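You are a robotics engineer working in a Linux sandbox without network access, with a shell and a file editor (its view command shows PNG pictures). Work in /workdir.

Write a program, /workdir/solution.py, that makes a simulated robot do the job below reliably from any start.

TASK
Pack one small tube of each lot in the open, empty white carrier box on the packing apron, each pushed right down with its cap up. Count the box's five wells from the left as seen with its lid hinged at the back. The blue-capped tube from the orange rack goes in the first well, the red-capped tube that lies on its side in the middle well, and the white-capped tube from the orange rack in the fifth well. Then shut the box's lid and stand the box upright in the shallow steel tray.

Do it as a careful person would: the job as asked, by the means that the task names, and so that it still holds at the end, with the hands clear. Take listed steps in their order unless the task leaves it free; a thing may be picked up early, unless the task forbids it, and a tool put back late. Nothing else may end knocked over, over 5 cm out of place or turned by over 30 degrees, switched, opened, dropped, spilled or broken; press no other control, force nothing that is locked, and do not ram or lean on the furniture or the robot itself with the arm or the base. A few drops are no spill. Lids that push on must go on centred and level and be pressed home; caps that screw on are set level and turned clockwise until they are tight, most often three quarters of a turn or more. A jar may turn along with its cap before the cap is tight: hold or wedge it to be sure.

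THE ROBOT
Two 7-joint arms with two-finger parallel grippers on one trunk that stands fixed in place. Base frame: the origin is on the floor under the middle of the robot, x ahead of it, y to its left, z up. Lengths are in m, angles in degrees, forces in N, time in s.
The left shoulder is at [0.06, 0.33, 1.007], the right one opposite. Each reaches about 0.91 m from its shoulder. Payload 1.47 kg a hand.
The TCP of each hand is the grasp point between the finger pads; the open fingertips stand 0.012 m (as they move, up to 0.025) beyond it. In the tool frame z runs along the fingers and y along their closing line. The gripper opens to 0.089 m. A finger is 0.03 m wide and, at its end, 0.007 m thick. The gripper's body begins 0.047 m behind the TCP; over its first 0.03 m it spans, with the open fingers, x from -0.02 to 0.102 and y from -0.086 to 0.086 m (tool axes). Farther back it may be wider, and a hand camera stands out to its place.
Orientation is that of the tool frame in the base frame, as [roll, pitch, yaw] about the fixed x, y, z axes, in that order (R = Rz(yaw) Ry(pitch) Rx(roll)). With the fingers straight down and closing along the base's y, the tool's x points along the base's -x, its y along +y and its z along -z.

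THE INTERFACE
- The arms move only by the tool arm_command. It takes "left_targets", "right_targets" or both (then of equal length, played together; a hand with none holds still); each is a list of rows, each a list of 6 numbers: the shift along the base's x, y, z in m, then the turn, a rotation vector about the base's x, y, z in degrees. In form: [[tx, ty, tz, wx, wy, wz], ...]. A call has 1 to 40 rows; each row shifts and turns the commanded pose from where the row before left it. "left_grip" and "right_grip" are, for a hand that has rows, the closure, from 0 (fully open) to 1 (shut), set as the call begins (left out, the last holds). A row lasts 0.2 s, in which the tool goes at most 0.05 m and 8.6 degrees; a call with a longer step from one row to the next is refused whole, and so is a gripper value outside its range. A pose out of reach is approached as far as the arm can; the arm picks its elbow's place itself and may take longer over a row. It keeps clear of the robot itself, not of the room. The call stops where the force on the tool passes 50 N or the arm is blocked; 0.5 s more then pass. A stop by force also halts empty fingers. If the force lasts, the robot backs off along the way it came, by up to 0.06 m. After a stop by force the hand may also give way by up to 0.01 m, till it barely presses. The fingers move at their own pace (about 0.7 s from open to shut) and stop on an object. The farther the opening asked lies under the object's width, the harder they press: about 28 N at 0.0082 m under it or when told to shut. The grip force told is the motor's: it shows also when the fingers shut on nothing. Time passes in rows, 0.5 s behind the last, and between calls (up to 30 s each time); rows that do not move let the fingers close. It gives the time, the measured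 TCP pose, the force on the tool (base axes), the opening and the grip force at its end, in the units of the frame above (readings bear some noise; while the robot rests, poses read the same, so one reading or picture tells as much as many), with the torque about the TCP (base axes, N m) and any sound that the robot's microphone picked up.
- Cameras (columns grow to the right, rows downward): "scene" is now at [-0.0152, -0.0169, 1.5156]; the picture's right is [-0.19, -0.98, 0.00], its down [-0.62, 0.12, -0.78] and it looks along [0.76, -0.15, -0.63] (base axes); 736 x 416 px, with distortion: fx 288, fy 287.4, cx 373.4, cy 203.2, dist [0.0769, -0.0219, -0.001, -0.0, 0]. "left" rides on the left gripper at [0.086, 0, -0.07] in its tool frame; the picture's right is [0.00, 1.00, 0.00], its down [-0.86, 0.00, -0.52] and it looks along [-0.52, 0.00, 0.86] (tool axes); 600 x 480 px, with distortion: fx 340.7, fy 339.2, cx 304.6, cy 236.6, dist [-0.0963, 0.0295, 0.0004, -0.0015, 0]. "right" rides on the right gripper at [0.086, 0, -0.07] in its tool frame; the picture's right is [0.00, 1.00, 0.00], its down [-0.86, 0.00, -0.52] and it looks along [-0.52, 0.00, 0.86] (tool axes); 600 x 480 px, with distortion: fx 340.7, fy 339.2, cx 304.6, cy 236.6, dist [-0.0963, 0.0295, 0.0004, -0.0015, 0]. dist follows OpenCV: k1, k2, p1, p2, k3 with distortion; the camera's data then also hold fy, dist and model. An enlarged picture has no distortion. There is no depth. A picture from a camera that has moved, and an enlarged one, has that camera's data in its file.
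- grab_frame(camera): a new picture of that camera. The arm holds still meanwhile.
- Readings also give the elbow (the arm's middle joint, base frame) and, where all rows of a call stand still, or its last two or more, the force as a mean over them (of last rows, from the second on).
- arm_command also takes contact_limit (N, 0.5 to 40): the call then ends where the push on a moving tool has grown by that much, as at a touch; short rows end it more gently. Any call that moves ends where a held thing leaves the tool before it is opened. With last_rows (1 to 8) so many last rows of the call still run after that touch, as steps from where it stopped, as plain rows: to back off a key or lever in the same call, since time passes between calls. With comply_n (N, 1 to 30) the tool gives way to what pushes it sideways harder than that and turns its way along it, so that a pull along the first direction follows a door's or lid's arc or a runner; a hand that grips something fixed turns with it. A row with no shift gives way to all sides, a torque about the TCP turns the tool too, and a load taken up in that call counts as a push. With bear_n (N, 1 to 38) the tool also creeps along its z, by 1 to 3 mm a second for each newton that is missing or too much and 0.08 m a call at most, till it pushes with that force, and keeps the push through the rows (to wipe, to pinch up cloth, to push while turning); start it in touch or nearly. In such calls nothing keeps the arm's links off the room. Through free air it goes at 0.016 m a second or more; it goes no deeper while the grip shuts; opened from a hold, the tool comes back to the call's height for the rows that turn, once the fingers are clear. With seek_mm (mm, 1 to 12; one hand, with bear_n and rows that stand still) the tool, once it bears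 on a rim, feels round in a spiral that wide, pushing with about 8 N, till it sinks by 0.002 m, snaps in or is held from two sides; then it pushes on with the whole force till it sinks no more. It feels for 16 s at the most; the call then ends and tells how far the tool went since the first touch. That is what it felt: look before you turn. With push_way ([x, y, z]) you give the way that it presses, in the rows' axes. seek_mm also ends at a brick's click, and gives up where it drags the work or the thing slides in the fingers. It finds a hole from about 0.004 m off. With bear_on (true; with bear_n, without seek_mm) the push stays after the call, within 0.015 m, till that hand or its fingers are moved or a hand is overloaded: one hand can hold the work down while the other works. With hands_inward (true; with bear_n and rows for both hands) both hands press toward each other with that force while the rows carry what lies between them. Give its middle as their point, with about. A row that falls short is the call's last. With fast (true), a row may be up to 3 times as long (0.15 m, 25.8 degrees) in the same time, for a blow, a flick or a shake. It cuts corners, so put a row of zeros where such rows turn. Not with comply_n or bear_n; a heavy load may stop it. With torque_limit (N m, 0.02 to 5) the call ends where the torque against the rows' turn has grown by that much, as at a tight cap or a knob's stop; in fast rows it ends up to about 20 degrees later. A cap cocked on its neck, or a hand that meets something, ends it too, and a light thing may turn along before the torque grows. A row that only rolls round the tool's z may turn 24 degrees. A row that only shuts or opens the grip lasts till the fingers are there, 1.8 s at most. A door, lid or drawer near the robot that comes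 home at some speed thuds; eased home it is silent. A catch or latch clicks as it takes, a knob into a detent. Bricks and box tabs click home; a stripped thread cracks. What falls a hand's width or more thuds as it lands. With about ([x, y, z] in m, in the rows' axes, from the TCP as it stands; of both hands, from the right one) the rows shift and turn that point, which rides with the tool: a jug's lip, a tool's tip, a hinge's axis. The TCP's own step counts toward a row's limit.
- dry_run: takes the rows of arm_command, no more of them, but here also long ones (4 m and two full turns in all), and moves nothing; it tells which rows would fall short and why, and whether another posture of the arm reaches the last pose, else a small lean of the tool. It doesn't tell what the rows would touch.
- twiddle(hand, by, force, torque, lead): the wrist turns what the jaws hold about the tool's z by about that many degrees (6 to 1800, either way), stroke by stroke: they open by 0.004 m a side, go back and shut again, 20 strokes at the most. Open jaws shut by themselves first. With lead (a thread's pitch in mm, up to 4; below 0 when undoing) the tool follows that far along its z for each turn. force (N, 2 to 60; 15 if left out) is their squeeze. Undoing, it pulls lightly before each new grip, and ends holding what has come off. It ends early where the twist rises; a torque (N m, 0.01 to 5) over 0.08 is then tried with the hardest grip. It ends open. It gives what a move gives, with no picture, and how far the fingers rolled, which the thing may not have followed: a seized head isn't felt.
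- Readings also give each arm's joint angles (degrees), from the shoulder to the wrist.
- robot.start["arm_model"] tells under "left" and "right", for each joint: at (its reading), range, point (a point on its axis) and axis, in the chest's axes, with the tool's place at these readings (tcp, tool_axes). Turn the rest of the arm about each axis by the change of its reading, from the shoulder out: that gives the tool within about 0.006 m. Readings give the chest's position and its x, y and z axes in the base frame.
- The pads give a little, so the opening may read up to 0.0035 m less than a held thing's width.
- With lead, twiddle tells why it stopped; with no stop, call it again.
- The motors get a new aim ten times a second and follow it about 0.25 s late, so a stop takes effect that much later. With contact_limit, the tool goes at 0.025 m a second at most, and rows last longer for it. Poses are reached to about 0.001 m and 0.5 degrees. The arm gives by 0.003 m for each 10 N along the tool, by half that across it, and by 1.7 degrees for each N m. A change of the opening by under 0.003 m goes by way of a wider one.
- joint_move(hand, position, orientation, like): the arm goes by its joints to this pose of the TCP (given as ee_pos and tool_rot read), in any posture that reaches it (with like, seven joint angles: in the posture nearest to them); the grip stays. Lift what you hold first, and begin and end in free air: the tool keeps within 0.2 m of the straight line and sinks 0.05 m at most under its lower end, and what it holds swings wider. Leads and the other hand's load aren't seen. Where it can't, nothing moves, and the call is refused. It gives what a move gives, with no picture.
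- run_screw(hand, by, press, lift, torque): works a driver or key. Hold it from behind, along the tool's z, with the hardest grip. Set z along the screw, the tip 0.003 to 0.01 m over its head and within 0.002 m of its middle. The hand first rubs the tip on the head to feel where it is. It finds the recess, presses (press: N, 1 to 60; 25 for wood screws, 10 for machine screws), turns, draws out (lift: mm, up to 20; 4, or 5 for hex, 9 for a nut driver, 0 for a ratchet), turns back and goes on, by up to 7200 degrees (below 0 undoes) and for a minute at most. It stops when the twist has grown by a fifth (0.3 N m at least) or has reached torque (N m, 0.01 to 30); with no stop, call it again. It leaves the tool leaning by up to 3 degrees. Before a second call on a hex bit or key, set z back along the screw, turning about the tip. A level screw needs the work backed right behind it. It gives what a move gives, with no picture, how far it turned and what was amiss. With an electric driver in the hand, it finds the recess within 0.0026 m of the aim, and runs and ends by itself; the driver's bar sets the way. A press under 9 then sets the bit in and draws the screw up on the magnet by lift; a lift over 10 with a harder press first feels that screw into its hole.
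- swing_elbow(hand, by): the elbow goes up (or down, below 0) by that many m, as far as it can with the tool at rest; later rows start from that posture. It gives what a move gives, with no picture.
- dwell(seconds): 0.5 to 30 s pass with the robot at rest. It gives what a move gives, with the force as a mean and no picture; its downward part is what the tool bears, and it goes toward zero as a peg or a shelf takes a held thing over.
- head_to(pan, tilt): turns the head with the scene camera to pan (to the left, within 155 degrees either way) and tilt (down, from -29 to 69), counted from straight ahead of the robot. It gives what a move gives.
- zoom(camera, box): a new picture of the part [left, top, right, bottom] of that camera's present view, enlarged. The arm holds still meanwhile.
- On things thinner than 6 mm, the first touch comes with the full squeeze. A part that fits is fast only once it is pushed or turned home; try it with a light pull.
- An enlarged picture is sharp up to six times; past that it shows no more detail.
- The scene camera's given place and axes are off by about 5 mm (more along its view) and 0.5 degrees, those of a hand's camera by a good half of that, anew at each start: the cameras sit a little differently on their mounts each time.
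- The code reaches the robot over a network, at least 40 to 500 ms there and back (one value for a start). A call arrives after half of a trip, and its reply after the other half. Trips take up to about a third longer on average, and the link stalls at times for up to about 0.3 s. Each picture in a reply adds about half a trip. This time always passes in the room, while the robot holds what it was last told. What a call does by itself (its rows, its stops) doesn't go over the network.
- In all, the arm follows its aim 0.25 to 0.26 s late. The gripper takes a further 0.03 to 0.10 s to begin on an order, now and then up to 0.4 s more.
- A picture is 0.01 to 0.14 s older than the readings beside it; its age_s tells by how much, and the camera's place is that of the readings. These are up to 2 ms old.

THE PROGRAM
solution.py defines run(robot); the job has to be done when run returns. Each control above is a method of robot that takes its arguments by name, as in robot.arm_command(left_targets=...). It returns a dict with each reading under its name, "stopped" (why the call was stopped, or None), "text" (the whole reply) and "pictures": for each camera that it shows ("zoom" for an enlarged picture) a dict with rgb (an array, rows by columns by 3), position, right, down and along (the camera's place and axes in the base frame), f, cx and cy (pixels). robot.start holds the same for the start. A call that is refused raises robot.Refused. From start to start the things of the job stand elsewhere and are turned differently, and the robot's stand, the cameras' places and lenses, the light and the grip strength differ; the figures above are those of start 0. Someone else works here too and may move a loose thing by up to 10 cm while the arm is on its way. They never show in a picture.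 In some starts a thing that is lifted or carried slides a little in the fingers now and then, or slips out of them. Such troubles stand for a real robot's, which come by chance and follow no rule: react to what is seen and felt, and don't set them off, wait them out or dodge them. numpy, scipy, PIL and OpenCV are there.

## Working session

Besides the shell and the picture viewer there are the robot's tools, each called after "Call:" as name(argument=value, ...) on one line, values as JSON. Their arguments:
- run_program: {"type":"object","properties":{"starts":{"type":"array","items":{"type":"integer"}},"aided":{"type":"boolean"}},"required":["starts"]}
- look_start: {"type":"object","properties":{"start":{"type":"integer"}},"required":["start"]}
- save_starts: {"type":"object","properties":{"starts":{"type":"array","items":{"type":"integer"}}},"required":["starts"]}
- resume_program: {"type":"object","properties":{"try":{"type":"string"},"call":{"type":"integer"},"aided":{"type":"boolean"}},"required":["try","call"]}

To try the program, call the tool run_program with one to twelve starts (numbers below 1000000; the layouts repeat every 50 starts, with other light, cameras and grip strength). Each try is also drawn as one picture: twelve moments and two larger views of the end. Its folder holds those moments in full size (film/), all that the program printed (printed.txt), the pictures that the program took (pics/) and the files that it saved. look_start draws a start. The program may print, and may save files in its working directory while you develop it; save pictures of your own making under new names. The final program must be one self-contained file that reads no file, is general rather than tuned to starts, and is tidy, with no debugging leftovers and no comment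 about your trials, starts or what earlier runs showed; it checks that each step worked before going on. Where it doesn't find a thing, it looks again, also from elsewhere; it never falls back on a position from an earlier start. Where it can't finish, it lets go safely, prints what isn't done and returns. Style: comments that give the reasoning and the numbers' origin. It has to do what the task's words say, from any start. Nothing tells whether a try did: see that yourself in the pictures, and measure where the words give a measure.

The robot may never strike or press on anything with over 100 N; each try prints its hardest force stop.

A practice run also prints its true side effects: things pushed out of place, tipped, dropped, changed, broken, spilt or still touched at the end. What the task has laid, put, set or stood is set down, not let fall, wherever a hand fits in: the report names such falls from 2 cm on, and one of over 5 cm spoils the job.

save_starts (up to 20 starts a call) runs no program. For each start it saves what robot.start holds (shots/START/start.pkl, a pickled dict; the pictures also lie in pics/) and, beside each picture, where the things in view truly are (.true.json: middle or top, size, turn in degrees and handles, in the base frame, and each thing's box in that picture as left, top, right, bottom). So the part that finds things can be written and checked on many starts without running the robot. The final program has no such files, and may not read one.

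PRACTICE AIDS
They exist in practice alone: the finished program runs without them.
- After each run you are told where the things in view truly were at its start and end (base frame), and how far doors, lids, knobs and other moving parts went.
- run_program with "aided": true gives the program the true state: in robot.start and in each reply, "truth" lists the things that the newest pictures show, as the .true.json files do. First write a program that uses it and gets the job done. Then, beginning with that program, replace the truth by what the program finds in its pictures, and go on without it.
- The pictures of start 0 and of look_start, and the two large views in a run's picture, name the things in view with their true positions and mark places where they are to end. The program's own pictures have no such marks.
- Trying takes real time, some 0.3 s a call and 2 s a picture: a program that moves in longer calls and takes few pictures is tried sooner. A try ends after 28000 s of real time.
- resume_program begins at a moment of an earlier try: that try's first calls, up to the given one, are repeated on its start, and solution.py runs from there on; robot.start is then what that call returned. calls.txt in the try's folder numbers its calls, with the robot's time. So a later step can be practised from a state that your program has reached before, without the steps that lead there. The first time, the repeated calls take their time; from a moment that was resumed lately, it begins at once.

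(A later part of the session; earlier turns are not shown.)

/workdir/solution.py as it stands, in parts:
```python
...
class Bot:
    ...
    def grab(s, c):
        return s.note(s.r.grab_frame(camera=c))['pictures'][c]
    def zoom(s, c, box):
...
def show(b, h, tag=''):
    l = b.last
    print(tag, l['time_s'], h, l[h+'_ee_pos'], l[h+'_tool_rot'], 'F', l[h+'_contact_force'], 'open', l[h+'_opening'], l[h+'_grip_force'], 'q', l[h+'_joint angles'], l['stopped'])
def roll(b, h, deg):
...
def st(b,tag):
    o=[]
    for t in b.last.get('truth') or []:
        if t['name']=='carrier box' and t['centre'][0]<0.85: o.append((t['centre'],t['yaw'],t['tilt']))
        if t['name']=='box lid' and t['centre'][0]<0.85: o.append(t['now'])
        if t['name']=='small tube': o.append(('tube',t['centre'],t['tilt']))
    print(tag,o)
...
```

View /tmp/m.png

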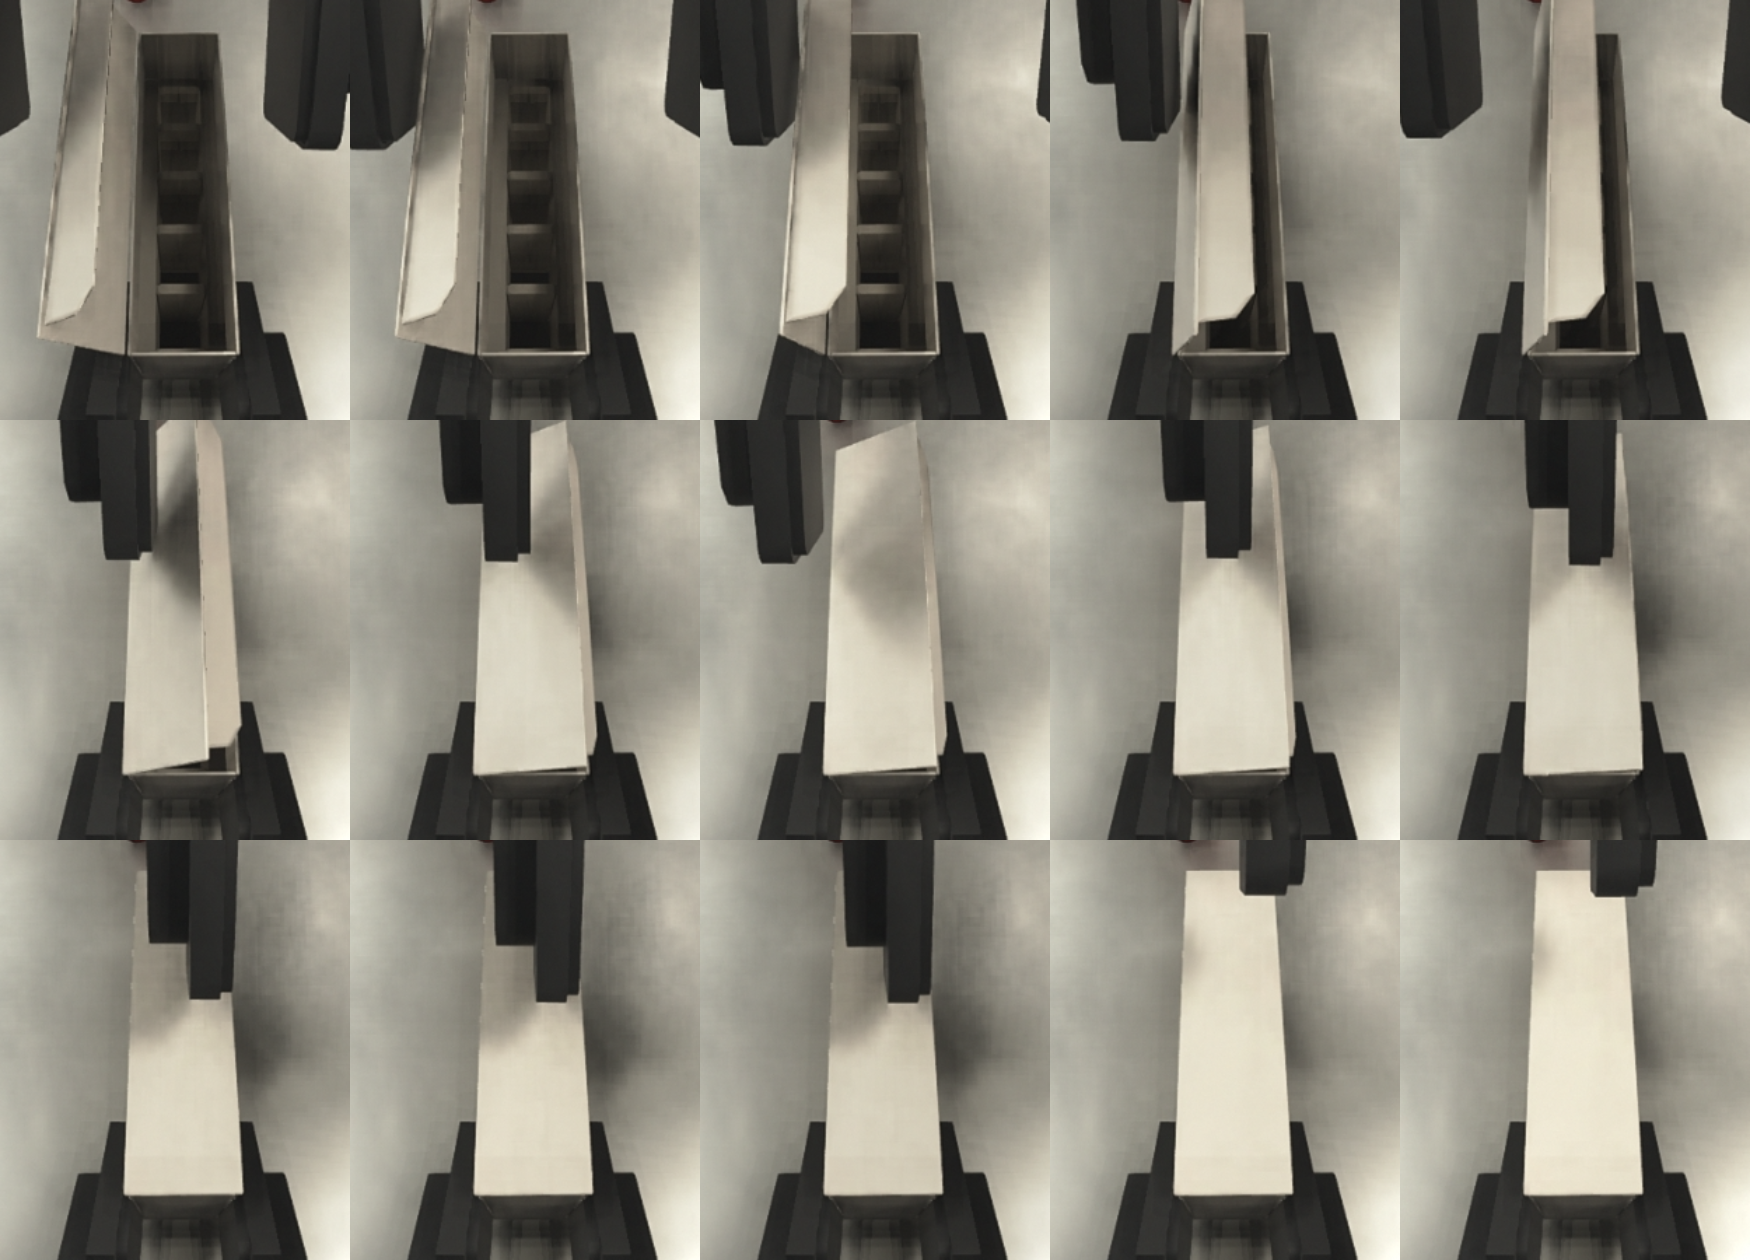

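```bash
cd /workdir; df -h . | tail -1; mkdir -p src; cat > src/a_motion.py <<'E'
import cv2
import numpy as np
from scipy.optimize import least_squares
from scipy.spatial.transform import Rotation

UP = np.array([0.0, 0.0, 1.0])
OPEN = 0.089
CAMERA = np.array([0.086, 0.0, -0.07])
SIGHT = np.array([-0.5168, 0.0, 0.856])
SHOULDER = {"left": np.array([0.06, 0.33, 1.007]), "right": np.array([0.06, -0.33, 1.007])}


class Trouble(Exception):
    pass


def wrap(angle):
    return (angle + 180.0) % 360.0 - 180.0


def heading(yaw):
    return np.array([np.cos(np.radians(yaw)), np.sin(np.radians(yaw)), 0.0])


def bearing(v):
    return float(np.degrees(np.arctan2(v[1], v[0])))


def tool_axes(yaw, lean, roll=180.0):
    return Rotation.from_euler("xyz", [roll, -lean, yaw], degrees=True).as_matrix()


def tip_length(opening):
    return np.sqrt(0.055 ** 2 - (opening / 2 - 0.009) ** 2) - 0.030


class Pose:
    def __init__(self, at, yaw, lean, point=(0.0, 0.0, 0.0)):
        self.yaw, self.lean = float(yaw), float(lean)
        self.axes = tool_axes(yaw, lean)
        self.tcp = np.asarray(at, float) - self.axes @ np.asarray(point, float)

    def moved(self, by):
        return Pose(self.tcp + by, self.yaw, self.lean)

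    def place(self, point):
        return self.tcp + np.asarray(point) @ self.axes.T


def viewpoint(target, yaw, lean, distance):
    return Pose(target, yaw, lean, CAMERA + SIGHT * distance)


class Hand:
    def __init__(self, link, name):
        self.link, self.name = link, name
        self.side = 1 if name == "left" else -1
        self.mount = np.zeros(6)

    def reading(self, key):
        return self.link.reply[f"{self.name}_{key}"]

    @property
    def tcp(self):
        return np.array(self.reading("ee_pos"), float)

    @property
    def axes(self):
        return Rotation.from_euler("xyz", self.reading("tool_rot"), degrees=True).as_matrix()

    @property
    def pose(self):
        _, pitch, yaw = self.reading("tool_rot")
        return Pose(self.tcp, yaw, -pitch)

    @property
    def opening(self):
        return self.reading("opening")

    def place(self, point):
        return self.tcp + np.asarray(point) @ self.axes.T

    def radial(self, at):
        return bearing(at - SHOULDER[self.name])

    def twist(self, pose):
        return wrap(pose.yaw - self.radial(pose.tcp))

    def slack(self, pose):
        z = pose.axes[:, 2]
        arm = pose.tcp - 0.247 * z - SHOULDER[self.name]
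        along = arm @ z
        across = np.linalg.norm(arm - along * z) - 0.076
        return 0.648 - np.hypot(along, across)

    def reaches(self, *poses):
        return all(self.slack(p) > 0.012 and abs(self.twist(p)) < 160 for p in poses)

    def send(self, rows, width=None, touch=None):
        for k in range(0, len(rows), 40):
            call = {f"{self.name}_targets": [[float(v) for v in row] for row in rows[k:k + 40]]}
            if width is not None:
                call[f"{self.name}_grip"] = float(np.clip(1 - width / OPEN, 0, 1))
            if touch is not None:
                call["contact_limit"] = touch
            if self.link.call("arm_command", **call)["stopped"]:
                return False
        return True

    def grip(self, width):
        self.send([np.zeros(6)], width)

    def shift(self, by, step=0.01, touch=None, width=None):
        n = max(1, int(np.ceil(np.linalg.norm(by) / step)))
        return self.send([np.r_[by, 0, 0, 0] / n] * n, width, touch)

    def go(self, pose, step=0.035, turn=8.0, point=(0.0, 0.0, 0.0), width=None, touch=None):
        start = self.pose
        roll = wrap(self.reading("tool_rot")[0] - 180)
        swing = self.twist(pose) - self.twist(start) + wrap(self.radial(pose.tcp) - self.radial(start.tcp))
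        a, b = self.place(point), pose.place(point)
        angle = np.hypot(swing, pose.lean - start.lean)
        n = max(1, int(np.ceil(max(np.linalg.norm(b - a) / step, angle / turn))))
        while True:
            rows, tcp, axes = [], self.tcp, self.axes
            for s in np.arange(1, n + 1) / n:
                new = tool_axes(start.yaw + s * swing, start.lean + s * (pose.lean - start.lean), 180 + (1 - s) * roll)
                at = a + s * (b - a) - new @ point
                rows.append(np.r_[at - tcp, Rotation.from_matrix(new @ axes.T).as_rotvec(degrees=True)])
                tcp, axes = at, new
            if max(max(np.linalg.norm(r[:3]) / 0.048, np.linalg.norm(r[3:]) / 8.4) for r in rows) <= 1:
                return self.send(rows, width, touch)
            n += 1

    def settle(self, pose, point=(0.0, 0.0, 0.0), within=0.0006, tries=4):
        for _ in range(tries):
            miss = pose.place(point) - self.place(point)
            turn = Rotation.from_matrix(pose.axes @ self.axes.T).as_rotvec()
            if np.linalg.norm(miss) < within and np.linalg.norm(turn) < np.radians(0.8):
                return
            if np.linalg.norm(turn) < np.radians(0.8):
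                turn = np.zeros(3)
            miss = miss - np.cross(turn, self.axes @ point)
            self.send([0.7 * np.r_[miss, np.degrees(turn)]])

    def swing_to(self, pose):
        twist = self.twist(pose)
        aim = self.radial(pose.tcp) * -self.side
        like = [aim - 45, 35, 55, 110, 0, 45, self.side * twist]
        self.link.call("joint_move", hand=self.name, position=pose.tcp.tolist(),
                       orientation=[180.0, -pose.lean, float(wrap(pose.yaw))], like=like)


class Link:
    def __init__(self, robot):
        self.robot, self.reply = robot, robot.start

    def call(self, control, **arguments):
        reply = getattr(self.robot, control)(**arguments)
        if "left_ee_pos" in reply:
            self.reply = reply
        return reply
E
cat > src/b_picture.py <<'E'


class Picture:
    def __init__(self, data, hand=None):
        self.hand = hand
        self.rgb = np.ascontiguousarray(data["rgb"])
        self.grey = cv2.cvtColor(self.rgb, cv2.COLOR_RGB2GRAY).astype(np.float32)
        self.given_at = np.array(data["position"], float)
        self.given_axes = Rotation.from_matrix(np.array([data["right"], data["down"], data["along"]], float).T).as_matrix()
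        self.f = np.array([data["f"], data.get("fy", data["f"])])
        self.centre = np.array([data["cx"], data["cy"]])
        self.dist = np.array(data.get("dist", np.zeros(5)), float)
        self.size = np.array(self.rgb.shape[1::-1])

    def frame(self, mount=None):
        if mount is None:
            mount = np.zeros(6) if self.hand is None else self.hand.mount
        return (self.given_at + self.given_axes @ mount[:3],
                self.given_axes @ cv2.Rodrigues(np.array(mount[3:], float))[0])

    def project(self, points, mount=None):
        at, axes = self.frame(mount)
        p = (np.asarray(points) - at) @ axes
        depth = np.maximum(p[..., 2], 1e-3)
        x, y = np.clip(p[..., 0] / depth, -1.6, 1.6), np.clip(p[..., 1] / depth, -1.6, 1.6)
        k1, k2, p1, p2, k3 = self.dist
        r = x * x + y * y
        radial = 1 + r * (k1 + r * (k2 + r * k3))
        return np.stack([x * radial + 2 * p1 * x * y + p2 * (r + 2 * x * x),
                         y * radial + p1 * (r + 2 * y * y) + 2 * p2 * x * y], -1) * self.f + self.centre
E
cat > dev/aided1.py <<'E'

import pickle
TABLE = 0.82
class Cell:
    def __init__(s, robot):
        s.link = Link(robot); s.L = Hand(s.link,'left'); s.R = Hand(s.link,'right'); s.log=[]; s.T={}
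        s.nominal={h:robot.start['pictures'][h] for h in('left','right')}
        s.upd(robot.start)
    def upd(s, rep):
        for t in rep.get('truth') or []:
            c=t.get('centre',t.get('top'))
            if t['name'] in('carrier box','box lid') and c[0]>0.88: continue
            if t['name']=='tube rack' and c[2]<0.8: continue
            old=s.T.get(t['name'])
            if old and 'centre' in t and t['name'] in('steel tray','tube rack') and np.linalg.norm(np.subtract(old['centre'],c))>0.005: print('MOVED',t['name'],old['centre'],c,rep['time_s'])
            s.T[t['name']]=t
    def look(s, h, tag, at=None, size=None):
        if at is None: rep=s.link.call('grab_frame',camera=h.name); d=rep['pictures'][h.name]
        else:
            n=s.nominal[h.name]; A=h.axes; p=(at-h.place(CAMERA))@A@np.array([[0,1,0],[-0.856,0,-0.5168],SIGHT]).T
            u,v=p[:2]/p[2]*n['f']+[n['cx'],n['cy']]; w=np.clip(size/p[2]*n['f'],100,600); hh=w*0.8
            l=np.clip(u-w/2,0,600-w); t=np.clip(v-hh/2,0,480-hh)
            rep=s.link.call('zoom',camera=h.name,box=[int(l),int(t),int(l+w),int(t+hh)]); d=rep['pictures']['zoom']
        s.upd(rep)
        s.log.append(dict(tag=tag,hand=h.name,rep={k:v for k,v in rep.items() if k not in('pictures','text')},cam={k:v for k,v in d.items() if k!='rgb'},T=dict(s.T)))
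        pickle.dump(s.log,open('log.pkl','wb'))
    def say(s,h,tag,pose=None):
        r=s.link.reply
        print(f"{r['time_s']:6.1f} {h.name[0]} {tag}", '' if pose is None else np.round(1000*(h.tcp-pose.tcp),1), 'q',np.round(h.reading('joint angles')).astype(int), 'open',h.opening, (r['stopped'] or '')[:150])
    def box(s):
        t=s.T['carrier box']; return np.r_[t['centre'][:2],TABLE], t['yaw']
    def park(s,h):
        if h.tcp[2]<0.99: h.shift(UP*(1.0-h.tcp[2]),0.03)
        h.swing_to(Pose([0.47,h.side*0.36,1.04],0,35)); s.say(h,'park')
    def views(s,h,tag,specs):
        for yaw,lean,d in specs:
            c,_=s.box(); c=c+UP*0.051
            p=viewpoint(c,yaw,lean,d)
            if not h.reaches(p): print('skip view',yaw,lean); continue
            h.go(p,width=OPEN); s.say(h,'view',p); s.look(h,tag,c,0.14)
    def move_box(s):
        L=s.L; c,yaw=s.box()
        tray=s.T['steel tray']; red=np.array(s.T['red-capped old-lot tube']['centre'])
        best=None
        for x in np.arange(red[0]-0.14,0.65,0.01):
            for y in np.arange(-0.14,0.2,0.01):
                pts=np.array([[x+a,y+b,0] for a in(-.03,0,.03) for b in(-.055,-.02,.02,.055,.085)])
                q=pts-tray['centre']; dt=np.hypot(np.maximum(abs(q@heading(tray['yaw']))-.065,0),np.maximum(abs(q@heading(tray['yaw']+90))-.045,0)).min()
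                if dt<0.012: continue
                if abs(x-red[0])<0.095 and y>red[1]-0.11: continue
                cost=np.hypot(x-0.57,(y-0.06)*0.7)
                if best is None or cost<best[0]: best=(cost,x,y)
        goal=np.array([best[1],best[2],TABLE]); print('goal',goal)
        for it in range(3):
            c,yaw=s.box()
            if np.linalg.norm(c-goal)<0.01 and abs(wrap(yaw+90))<4: break
            opts=[]
            gr=[(o,l,np.array([0,-0.005,0.034]),(0,0,0.013),OPEN,0.074,None) for o in(90,-90) for l in(0,12,-12,25)]+[(o,55,np.array([-0.02*np.cos(np.radians(o)),0,0.03]),(0.015,0,0.024),0.045,0.015,1) for o in (0,180)]
            for o,l,spot,pt,w0,w1,side in gr:
                fr=lambda c,y:Pose(c+heading(y)*spot[0]+heading(y+90)*spot[1]+UP*spot[2],y+o,l,pt)
                a=fr(c,yaw)
                if not L.reaches(a,a.moved(UP*0.05)): continue
                for gy in range(-180,180,10):
                    b=fr(goal,gy)
                    if side and abs(L.twist(b))>75: continue
                    if L.reaches(b,b.moved(UP*0.05)): opts.append((abs(wrap(gy+90))*2+abs(l)+0.1*max(abs(L.twist(a)),abs(L.twist(b))),len(opts),a,b,w0,w1))
            _,_,a,b,w0,w1=min(opts); print('grasp',a.yaw,a.lean,'to',b.yaw,L.twist(a),L.twist(b))
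            L.go(a.moved(UP*0.06),width=w0); s.say(L,'hover'); s.look(L,'box_hover',c+UP*0.05,0.14)
            c2,y2=s.box()
            if np.linalg.norm(c2-c)>0.003: print('MOVED box',c,c2); continue
            L.go(a.moved(UP*0.025)); L.settle(a.moved(UP*0.025),within=0.001); L.go(a,step=0.005,touch=4); s.say(L,'down',a); s.look(L,'box_pregrip')
            L.grip(w1); s.say(L,'gripped'); s.look(L,'box_gripped')
            L.shift(UP*0.024); s.say(L,'lifted')
            ok=L.go(b.moved(UP*0.024),step=0.02,turn=7); s.say(L,'carried',b.moved(UP*0.024)); s.look(L,'box_carried'); print(s.T['carrier box'])
            L.go(b.moved(-UP*0.003),step=0.003,touch=2.5); s.say(L,'set',b)
            L.grip(w0); L.shift(UP*0.06); s.look(L,'box_left',goal+UP*0.05,0.14); print(s.T['carrier box'],s.T['box lid']['now'])
    def insert(s,h,o,name,k,lean):
        c,yaw=s.box(); well=c+heading(yaw)*0.015*(k-3)
        ty=yaw+90 if lean>0 else yaw-90
        def inhand():
            t=s.T[name]; return (np.array(t['centre'])-h.tcp)@h.axes
        s.look(h,'held_own',h.place([0.008*np.sign(lean),0,0.02]),0.07); mid=inhand()
        front=Pose(well-heading(yaw+90)*0.045+UP*(0.0235+0.03),ty,lean,mid)
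        h.go(front,point=mid,step=0.025); s.say(h,'front',front)
        h.go(front.moved(UP*0.027)); s.say(h,'front2')
        vp=viewpoint(well+UP*0.07,yaw if o.side>0 else yaw+180,74,0.25); o.go(vp,width=OPEN); s.say(o,'observer',vp)
        s.look(o,'held_front',h.place(mid),0.08); mid=inhand()
        hov=Pose(well+UP*(0.0235+0.057),ty,lean,mid); h.go(hov,step=0.012); s.say(h,'hover',hov)
        s.look(o,'held_hover',h.place(mid),0.08); s.look(o,'held_hover_box',c+UP*0.06,0.14); s.look(h,'held_hover_own',h.place(mid),0.09); print(s.T[name])
        for attempt in range(4):
            s.look(o,'held_x',h.place(mid),0.08)
            mid=inhand(); c,yaw=s.box(); well=c+heading(yaw)*0.015*(k-3)
            for z in (0.052,0.047,0.043,0.039,0.036):
                e=well+UP*(z+0.0235)-h.place(mid); print('   e',np.round(1000*e,1)); h.shift(e*[0.8,0.8,1])
            e=well-h.place(mid); print('   e',np.round(1000*e[:2],1))
            low=h.place([0,0,0.025]); far=h.place([0.015*np.sign(lean),0,0.025]); d=heading(yaw+90)
            t=((c-d*0.011)-low)@d/((far-low)@d); room=(low+t*(far-low))[2]-TABLE-0.052
            ok=h.shift(-UP*room,0.002,touch=3); s.say(h,f'in {room:.4f}'); s.look(o,'inserted',c+UP*0.06,0.14); print(s.T[name])
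            if s.T[name]['centre'][2]<0.872: break
            h.shift(UP*0.02)
        h.grip(0.021); h.shift(UP*0.02-heading(yaw+90)*0.01); h.shift(UP*0.04-heading(yaw+90)*0.04,0.02); s.park(h)
        c,yaw=s.box(); oy=yaw if o.side>0 else yaw+180
        vp=viewpoint(c+UP*0.051,oy,35,0.17); o.go(vp); s.look(o,'seated',c+UP*0.05,0.14); print(s.T[name],s.T['box lid']['now'])
        c,yaw=s.box(); well=c+heading(yaw)*0.015*(k-3)-heading(yaw+90)*0.002
        pr=Pose(well+UP*(0.049+0.003),oy,35,(-0.012,0,0.0213))
        o.go(pr.moved(UP*0.035),width=0.0); o.settle(pr.moved(UP*0.035)); o.go(pr.moved(UP*0.006),step=0.01); o.settle(pr.moved(UP*0.006))
        o.shift(-UP*0.009,0.001,touch=2.5); s.say(o,'pressed',pr); s.look(o,'pressed'); o.shift(UP*0.05,width=0.0)
        o.go(vp,width=OPEN); s.look(o,'seated',c+UP*0.05,0.14); print(s.T[name],s.T['box lid']['now'],s.T['carrier box'])
    def rack_tube(s,name,k):
        R=s.R
        for it in range(3):
            top=np.array(s.T[name]['centre'])+UP*0.0235; az=R.radial(top)-10
            g=Pose(top,az,30,tool_axes(0,30).T@[0.0155,0,-0.011])
            if it==0:
                vp=viewpoint(top,az,45,0.22); R.go(vp,width=OPEN); s.look(R,'rack',top,0.25)
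            R.go(g.moved(UP*0.04),width=0.035); s.say(R,'rack hover'); s.look(R,'cap_hover',top,0.06)
            t2=np.array(s.T[name]['centre'])+UP*0.0235
            if np.linalg.norm(t2-top)>0.003: print('MOVED',name,top,t2); continue
            break
        R.go(g,step=0.01); R.settle(g); s.look(R,'cap_pregrip',top,0.06); R.grip(0); s.say(R,'gripped',g)
        R.shift(UP*0.028); R.shift(-heading(az)*0.05,0.02); s.say(R,'lifted')
        s.insert(R,s.L,name,k,30)
    def red_tube(s):
        L=s.L; name='red-capped old-lot tube'
        for it in range(3):
            mid=np.array(s.T[name]['centre']); az=-90
            vp=viewpoint(mid,az,35,0.2); L.go(vp); s.look(L,'lying',mid,0.12)
            top=mid-heading(az)*0.0235; top[2]=TABLE+0.0065
            g=Pose(top+heading(az)*0.004-UP*0.0022,az,55,(-0.012,0,0.022))
            L.go(g.moved(UP*0.04),width=0.03); s.look(L,'lying_hover',mid,0.09)
            if np.linalg.norm(s.T[name]['centre']-mid)>0.003: print('MOVED',name,mid,s.T[name]); continue
            break
        L.go(g.moved(UP*0.006),step=0.01); L.settle(g.moved(UP*0.006)); L.shift(-UP*0.008,0.001,touch=2); s.say(L,'touch',g); L.shift(UP*0.001); s.look(L,'lying_pregrip',mid,0.09)
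        L.grip(0); s.say(L,'gripped',g); L.shift(UP*0.03)
        pt=(-0.012,0,0.022); at=L.place(pt); at[2]=TABLE+0.075
        L.go(Pose(at,az,55,pt),point=pt); L.go(Pose(at,az,10,pt),point=pt); s.say(L,'half'); L.go(Pose(at+UP*0.05,-180,-35,pt),point=pt); s.say(L,'upright')
        c,_=s.box(); p=L.pose; at=L.place(pt); L.go(Pose([c[0]-0.045,at[1],at[2]],-180,-35,pt))
        s.insert(L,s.R,name,3,-35)
    def lid(s):
        L,R=s.L,s.R; c,yaw=s.box(); u=heading(yaw); back=heading(yaw+90)
        g=Pose(c-u*0.02+UP*0.03,yaw,55,(0.015,0,0.024))
        L.go(g.moved(-u*0.04+UP*0.06),width=0.045); L.go(g.moved(-u*0.03+UP*0.004)); L.go(g,step=0.01); L.settle(g); L.grip(0.015); s.say(L,'hold',g); s.look(L,'hold',c+UP*0.05,0.14)
        at=lambda v,h:Pose(c+u*0.012+back*(v-0.025)+UP*(h+0.003),yaw+180,45,(-0.012,0,0.021))
        R.go(at(0.034,0.10).moved(u*0.05),width=0.05); R.go(at(0.034,0.10)); R.go(at(0.034,0.057),step=0.01); R.settle(at(0.034,0.057)); s.say(R,'behind')
        for v,h in((0.010,0.059),(-0.003,0.058),(-0.008,0.054),(-0.008,0.049)):
            R.go(at(v,h),step=0.002,touch=4)
        s.say(R,'pressed',at(-0.008,0.051)); R.shift(UP*0.03); R.shift(u*0.06+UP*0.02,0.02); s.look(L,'shut_hold',c+UP*0.05,0.14); print(s.T['box lid']['now'])
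        L.grip(0.045); L.shift(-u*0.04); L.shift(-u*0.03+UP*0.06,0.02); s.park(L)
    def to_tray(s):
        R=s.R
        t=np.array(s.T['steel tray']['centre']); R.go(viewpoint(t,R.radial(t),35,0.25),width=OPEN); s.look(R,'tray',t,0.24)
        c,yaw=s.box(); R.go(viewpoint(c+UP*0.05,yaw+180,25,0.18)); s.look(R,'shut',c+UP*0.05,0.14)
        c,yaw=s.box(); pt=(0,0,0.025)
        g=Pose(c+UP*0.028,yaw+180,15,pt)
        R.go(g.moved(UP*0.04),width=0.045); s.look(R,'shut_hover',c+UP*0.05,0.14); R.go(g,step=0.01); R.grip(0.015); s.say(R,'gripped',g); R.shift(UP*0.026); s.look(R,'shut_lifted')
        tr=s.T['steel tray']; t=np.array(tr['centre']); ty=R.radial(t)+(tr['yaw']-R.radial(t)+90)%180-90
        b=Pose([t[0],t[1],TABLE+0.028],ty,15,pt); R.go(b.moved(UP*0.026),point=pt,step=0.02); s.say(R,'over tray',b.moved(UP*0.026)); s.look(R,'over_tray'); print(s.T['carrier box'],s.T['steel tray'])
        R.go(b.moved(-UP*0.002),step=0.003,touch=2.5); s.say(R,'set',b); R.grip(0.045); R.shift(UP*0.06,width=0.045)
        R.go(viewpoint(t+UP*0.03,ty,30,0.22),width=OPEN); s.look(R,'final',t+UP*0.02,0.2); s.park(R)
def run(robot):
    s=Cell(robot); L,R=s.L,s.R
    R.swing_to(Pose([0.50,-0.28,1.05],0,38)); L.swing_to(Pose([0.50,0.12,1.05],0,38)); s.say(L,'survey'); s.say(R,'survey')
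    s.look(L,'survey'); s.look(R,'survey')
    c,_=s.box(); r=L.radial(c)
    s.views(L,'cal_left',[(r,40,0.24),(r-70,40,0.18),(r,15,0.18),(r+70,40,0.18),(r,55,0.18)])
    s.move_box()
    s.views(L,'work_left',[(-90,35,0.18)]); s.park(L)
    s.views(R,'cal_right',[(30,40,0.24),(90,50,0.18),(90,12,0.18),(-30,35,0.18),(0,55,0.18)])
    s.rack_tube('small tube',1); s.red_tube(); s.rack_tube('racked small tube',5); s.lid(); s.to_tray()
E
cat src/a_motion.py src/b_picture.py dev/aided1.py > solution.py
```

```text
/dev/vda        252G  1.5G   80G   2% /
```

Call:
run_program(starts=[0], aided=true)

```text
start 0: the program crashed; ended at 159 s after 100 calls; force stops 0; side effects: dial box4 tipped; picture: runs/011_start0/film.png
truly, at the start (base frame, m): small tube middle [0.807, -0.136, 0.846], turned -90.0 degrees; first well of the carrier box in dial pocket 4 top [0.713, 0.134, 0.822], turned 84.0 degrees; racked small tube middle [0.807, -0.058, 0.846], turned -90.0 degrees; last well of the carrier box in dial pocket 4 top [0.719, 0.194, 0.822], turned 84.0 degrees; red-capped old-lot tube middle [0.703, 0.053, 0.826], turned 0.0 degrees; middle well of the carrier box in dial pocket 4 top [0.716, 0.164, 0.822], turned 84.0 degrees; box lid middle [0.699, 0.166, 0.883], turned to 120.0 degrees (shut 0.0, open 115.0); carrier box middle [0.716, 0.164, 0.845], turned 84.0 degrees; steel tray middle [0.719, -0.347, 0.828], turned -158.0 degrees
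truly, at the end (base frame, m): small tube middle [0.622, -0.006, 0.843], turned -100.0 degrees; first well of the carrier box in dial pocket 4 top [0.366, 0.296, 0.011], turned 140.0 degrees; racked small tube middle [0.807, -0.058, 0.846], turned -91.0 degrees; last well of the carrier box in dial pocket 4 top [0.32, 0.334, 0.011], turned 140.0 degrees; red-capped old-lot tube middle [0.703, 0.053, 0.826], turned 0.0 degrees; middle well of the carrier box in dial pocket 4 top [0.343, 0.315, 0.011], turned 140.0 degrees; box lid middle [0.38, 0.359, 0.032], turned to 145.2 degrees (shut 0.0, open 115.0); carrier box middle [0.358, 0.333, 0.011], turned 140.0 degrees; steel tray middle [0.719, -0.347, 0.828], turned -158.0 degrees; top drawer middle [0.642, 0.19, 0.655], slid to -0.0 (shut 0.0, open 0.34); tube rack middle [0.819, -0.11, 0.831], turned -90.0 degrees; box lid middle [1.013, 0.05, 0.871], turned to -0.0 degrees (shut 0.0, open 115.0); carrier box middle [1.015, 0.05, 0.845], turned -95.0 degrees; print button middle [0.813, -0.515, 0.9], slid to -0.0 (shut 0.0, open 0.004); lower drawer middle [0.641, 0.19, 0.5], slid to 0.0 (shut 0.0, open 0.34); tube rack middle [0.65, 0.45, 0.625], turned -90.0 degrees
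truly, parts that move: box lid turns from 0 (shut) to 115 (open) degrees: 120 at the start, 120 to 145.2 on the way, 145.2 at the end; print button slides from 0 (shut) to 4 (open) mm: -0 at the start, -0 to -0 on the way, -0 at the end; top drawer slides from 0 (shut) to 340 (open) mm: 0 at the start, 0 to 0 on the way, -0 at the end; box lid turns from 0 (shut) to 115 (open) degrees: 120 at the start, 120 to 120 on the way, 120 at the end; box lid turns from 0 (shut) to 115 (open) degrees: -0 at the start, -0 to -0 on the way, -0 at the end; lower drawer slides from 0 (shut) to 340 (open) mm: 0 at the start, 0 to 0 on the way, 0 at the end; box lid turns from 0 (shut) to 115 (open) degrees: 120 at the start, 120 to 120 on the way, 120 at the end; box lid turns from 0 (shut) to 115 (open) degrees: 120.1 at the start, 120.1 to 120.1 on the way, 120.1 at the end
 52  24   8  89 -35  56  76] open 0.0001 
{'name': 'small tube', 'centre': [0.622, -0.006, 0.843], 'size': [0.013, 0.013, 0.047], 'yaw': -100.0, 'tilt': 0, 'foot_top_z': [0.82, 0.867]}
   e [-241.   319.7   52.5]
   e [-124.4  162.4   14.1]
   e [-124.1  162.    10. ]
   e [-122.9  160.6    6.2]
   e [-123.   160.8    3.1]
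   e [-120.9  159. ]
 121.1 r in 0.1346  q [ 77  52  -2  58 -30  64  87] open 0.0001 
{'name': 'small tube', 'centre': [0.622, -0.006, 0.843], 'size': [0.013, 0.013, 0.047], 'yaw': -100.0, 'tilt': 0, 'foot_top_z': [0.82, 0.867]}
 129.5 r park  q [ -2 -38  -3 152   3  30  -7] open 0.0208 
{'name': 'small tube', 'centre': [0.622, -0.006, 0.843], 'size': [0.013, 0.013, 0.047], 'yaw': -100.0, 'tilt': 0, 'foot_top_z': [0.82, 0.867]} 145.2
 146.3 l pressed [ 1.7  0.7 -5.6] q [ 164  -40 -137  101  147  -88    1] open 0.0 
{'name': 'small tube', 'centre': [0.622, -0.006, 0.843], 'size': [0.013, 0.013, 0.047], 'yaw': -100.0, 'tilt': 0, 'foot_top_z': [0.82, 0.867]} 145.2 {'name': 'carrier box', 'centre': [0.358, 0.333, 0.011], 'size': [0.08, 0.022, 0.051], 'yaw': 140.0, 'tilt': 90, 'foot_top_z': [0.0, 0.022]}
Traceback (most recent call last):
  File "solution.py", line 361, in run
    s.rack_tube('small tube',1); s.red_tube(); s.rack_tube('racked small tube',5); s.lid(); s.to_tray()
                                 ~~~~~~~~~~^^
  File "solution.py", line 325, in red_tube
    L.go(g.moved(UP*0.006),step=0.01); L.settle(g.moved(UP*0.006)); L.shift(-UP*0.008,0.001,touch=2); s.say(L,'touch',g); L.shift(UP*0.001); s.look(L,'lying_pregrip',mid,0.09)
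                                       ~~~~~~~~^^^^^^^^^^^^^^^^^^^
  File "solution.py", line 144, in settle
    self.send([0.7 * np.r_[miss, np.degrees(turn)]])
    ~~~~~~~~~^^^^^^^^^^^^^^^^^^^^^^^^^^^^^^^^^^^^^^^
  File "solution.py", line 106, in send
    if self.link.call("arm_command", **call)["stopped"]:
       ~~~~~~~~~~~~~~^^^^^^^^^^^^^^^^^^^^^^^
  File "solution.py", line 159, in call
    reply = getattr(self.robot, control)(**arguments)
Refused: row 1 steps farther than a row can; nothing moved
```

```bash
cd /workdir; cut -c1-170 runs/011*/printed.txt | sed "s/'size': \[[^]]*\], //; s/'name': //"
```

```text
   8.5 l survey  q [ 31 -19   0 136 -34  34  54] open 0.0888 
   8.5 r survey  q [ 10 -31  -2 148 -13  26  17] open 0.0889 
  11.2 l view [-2.5 -0.1 -1.5] q [ 27   6 -13 122   5  12  -4] open 0.0888 
  14.0 l view [ 2.8 -0.9  4.1] q [  -6   38    7   76   39   68 -101] open 0.0888 
  17.0 l view [ 0.3  2.  -1. ] q [ 28  28 -17  87  10  51  -6] open 0.0888 
  20.1 l view [ 0.1 -0.6 -1.1] q [ 62  46 -48  80  -8  59  86] open 0.0888 
  22.9 l view [-2.2 -1.2 -0.9] q [ 64  35 -67 128 -48 -38  62] open 0.0888 
goal [0.573 0.06  0.82 ]
grasp -6.0 0.0 to -180.0 8.140582994919612 -152.00953150640427
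  26.3 l hover  q [  6  50  16  51 -12  80  13] open 0.0888 
  31.5 l down [ 0.3 -0.5 -1.5] q [  6  50  15  60 -12  70  13] open 0.0888 
  33.4 l gripped  q [  6  50  15  60 -12  71  13] open 0.0788 
  35.0 l lifted  q [  6  50  15  58 -12  74  13] open 0.0788 
  40.7 l carried [1.6 0.5 1.2] q [ -15   36   54   96  -32   65 -132] open 0.0788 
{'carrier box', 'centre': [0.575, 0.06, 0.871], 'yaw': -89.0, 'tilt': 1, 'foot_top_z': [0.845, 0.897]}
  44.0 l set [-1.7  0.4 -0.7] q [ -14   37   52   98  -33   61 -131] open 0.0788 stopped in row 10 (left hand): the force on the tool changed by as much as was asked; the
{'carrier box', 'centre': [0.572, 0.061, 0.845], 'yaw': -89.0, 'tilt': 0, 'foot_top_z': [0.82, 0.871]} 120.1
  50.8 l view [1.5 0.3 0.5] q [-38  23  57 112  20  48 -88] open 0.0883 
  54.7 l park  q [ -3 -37  -2 152   3  30  -7] open 0.0883 
  57.4 r view [-0.2  1.4 -1.8] q [ 18   2  19 127 -25  13  30] open 0.0889 
  60.1 r view [-2.5 -0.1  1.5] q [ -12   24   37  109   51   43 -106] open 0.0889 
  62.3 r view [ 4.3 -0.7  1.4] q [ 19  30  19  81   0  63 -55] open 0.0889 
  66.7 r view [-2.5 -0.1 -1. ] q [ 61  28 -12  90 -34  60  98] open 0.0889 
  68.8 r view [ 1.1 -0.7 -0.3] q [ 68  14 -19 120 -82  36 118] open 0.0889 
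  74.8 r rack hover  q [  9  41   9  78 -20  33  24] open 0.0347 
  81.9 r gripped [ 0.5 -0.5 -0.4] q [  9  44   8  79 -21  28  25] open 0.0127 
  84.7 r lifted  q [  9  32   8  95 -22  25  28] open 0.0127 
  88.5 r front [ 20.4 -19.9   0.2] q [ 42  20   3 110 -39  34  72] open 0.0001 stopped in row 14 (right hand): the held thing left the tool; the commanded pose is now the
  89.6 r front2  q [ 44  17   4 108 -37  40  73] open 0.0001 
  92.9 l observer [-0.3  0.6  0.6] q [103 -64 -98 116  13  53 -99] open 0.0883 
  96.2 r hover [ 0.6  0.8 -2. ] q [ 52  24   8  89 -35  56  76] open 0.0001 
{'small tube', 'centre': [0.622, -0.006, 0.843], 'yaw': -100.0, 'tilt': 0, 'foot_top_z': [0.82, 0.867]}
   e [-241.   319.7   52.5]
   e [-124.4  162.4   14.1]
   e [-124.1  162.    10. ]
   e [-122.9  160.6    6.2]
   e [-123.   160.8    3.1]
   e [-120.9  159. ]
 121.1 r in 0.1346  q [ 77  52  -2  58 -30  64  87] open 0.0001 
{'small tube', 'centre': [0.622, -0.006, 0.843], 'yaw': -100.0, 'tilt': 0, 'foot_top_z': [0.82, 0.867]}
 129.5 r park  q [ -2 -38  -3 152   3  30  -7] open 0.0208 
{'small tube', 'centre': [0.622, -0.006, 0.843], 'yaw': -100.0, 'tilt': 0, 'foot_top_z': [0.82, 0.867]} 145.2
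 146.3 l pressed [ 1.7  0.7 -5.6] q [ 164  -40 -137  101  147  -88    1] open 0.0 
{'small tube', 'centre': [0.622, -0.006, 0.843], 'yaw': -100.0, 'tilt': 0, 'foot_top_z': [0.82, 0.867]} 145.2 {'name': 'carrier box
Traceback (most recent call last):
  File "solution.py", line 361, in run
    s.rack_tube('small tube',1); s.red_tube(); s.rack_tube('racked small tube',5); s.lid(); s.to_tray()
                                 ~~~~~~~~~~^^
  File "solution.py", line 325, in red_tube
    L.go(g.moved(UP*0.006),step=0.01); L.settle(g.moved(UP*0.006)); L.shift(-UP*0.008,0.001,touch=2); s.say(L,'touch',g); L.shift(UP*0.001); s.look(L,'lying_pregrip',mid,
                                       ~~~~~~~~^^^^^^^^^^^^^^^^^^^
  File "solution.py", line 144, in settle
    self.send([0.7 * np.r_[miss, np.degrees(turn)]])
    ~~~~~~~~~^^^^^^^^^^^^^^^^^^^^^^^^^^^^^^^^^^^^^^^
  File "solution.py", line 106, in send
    if self.link.call("arm_command", **call)["stopped"]:
       ~~~~~~~~~~~~~~^^^^^^^^^^^^^^^^^^^^^^^
  File "solution.py", line 159, in call
    reply = getattr(self.robot, control)(**arguments)
Refused: row 1 steps farther than a row can; nothing moved
```

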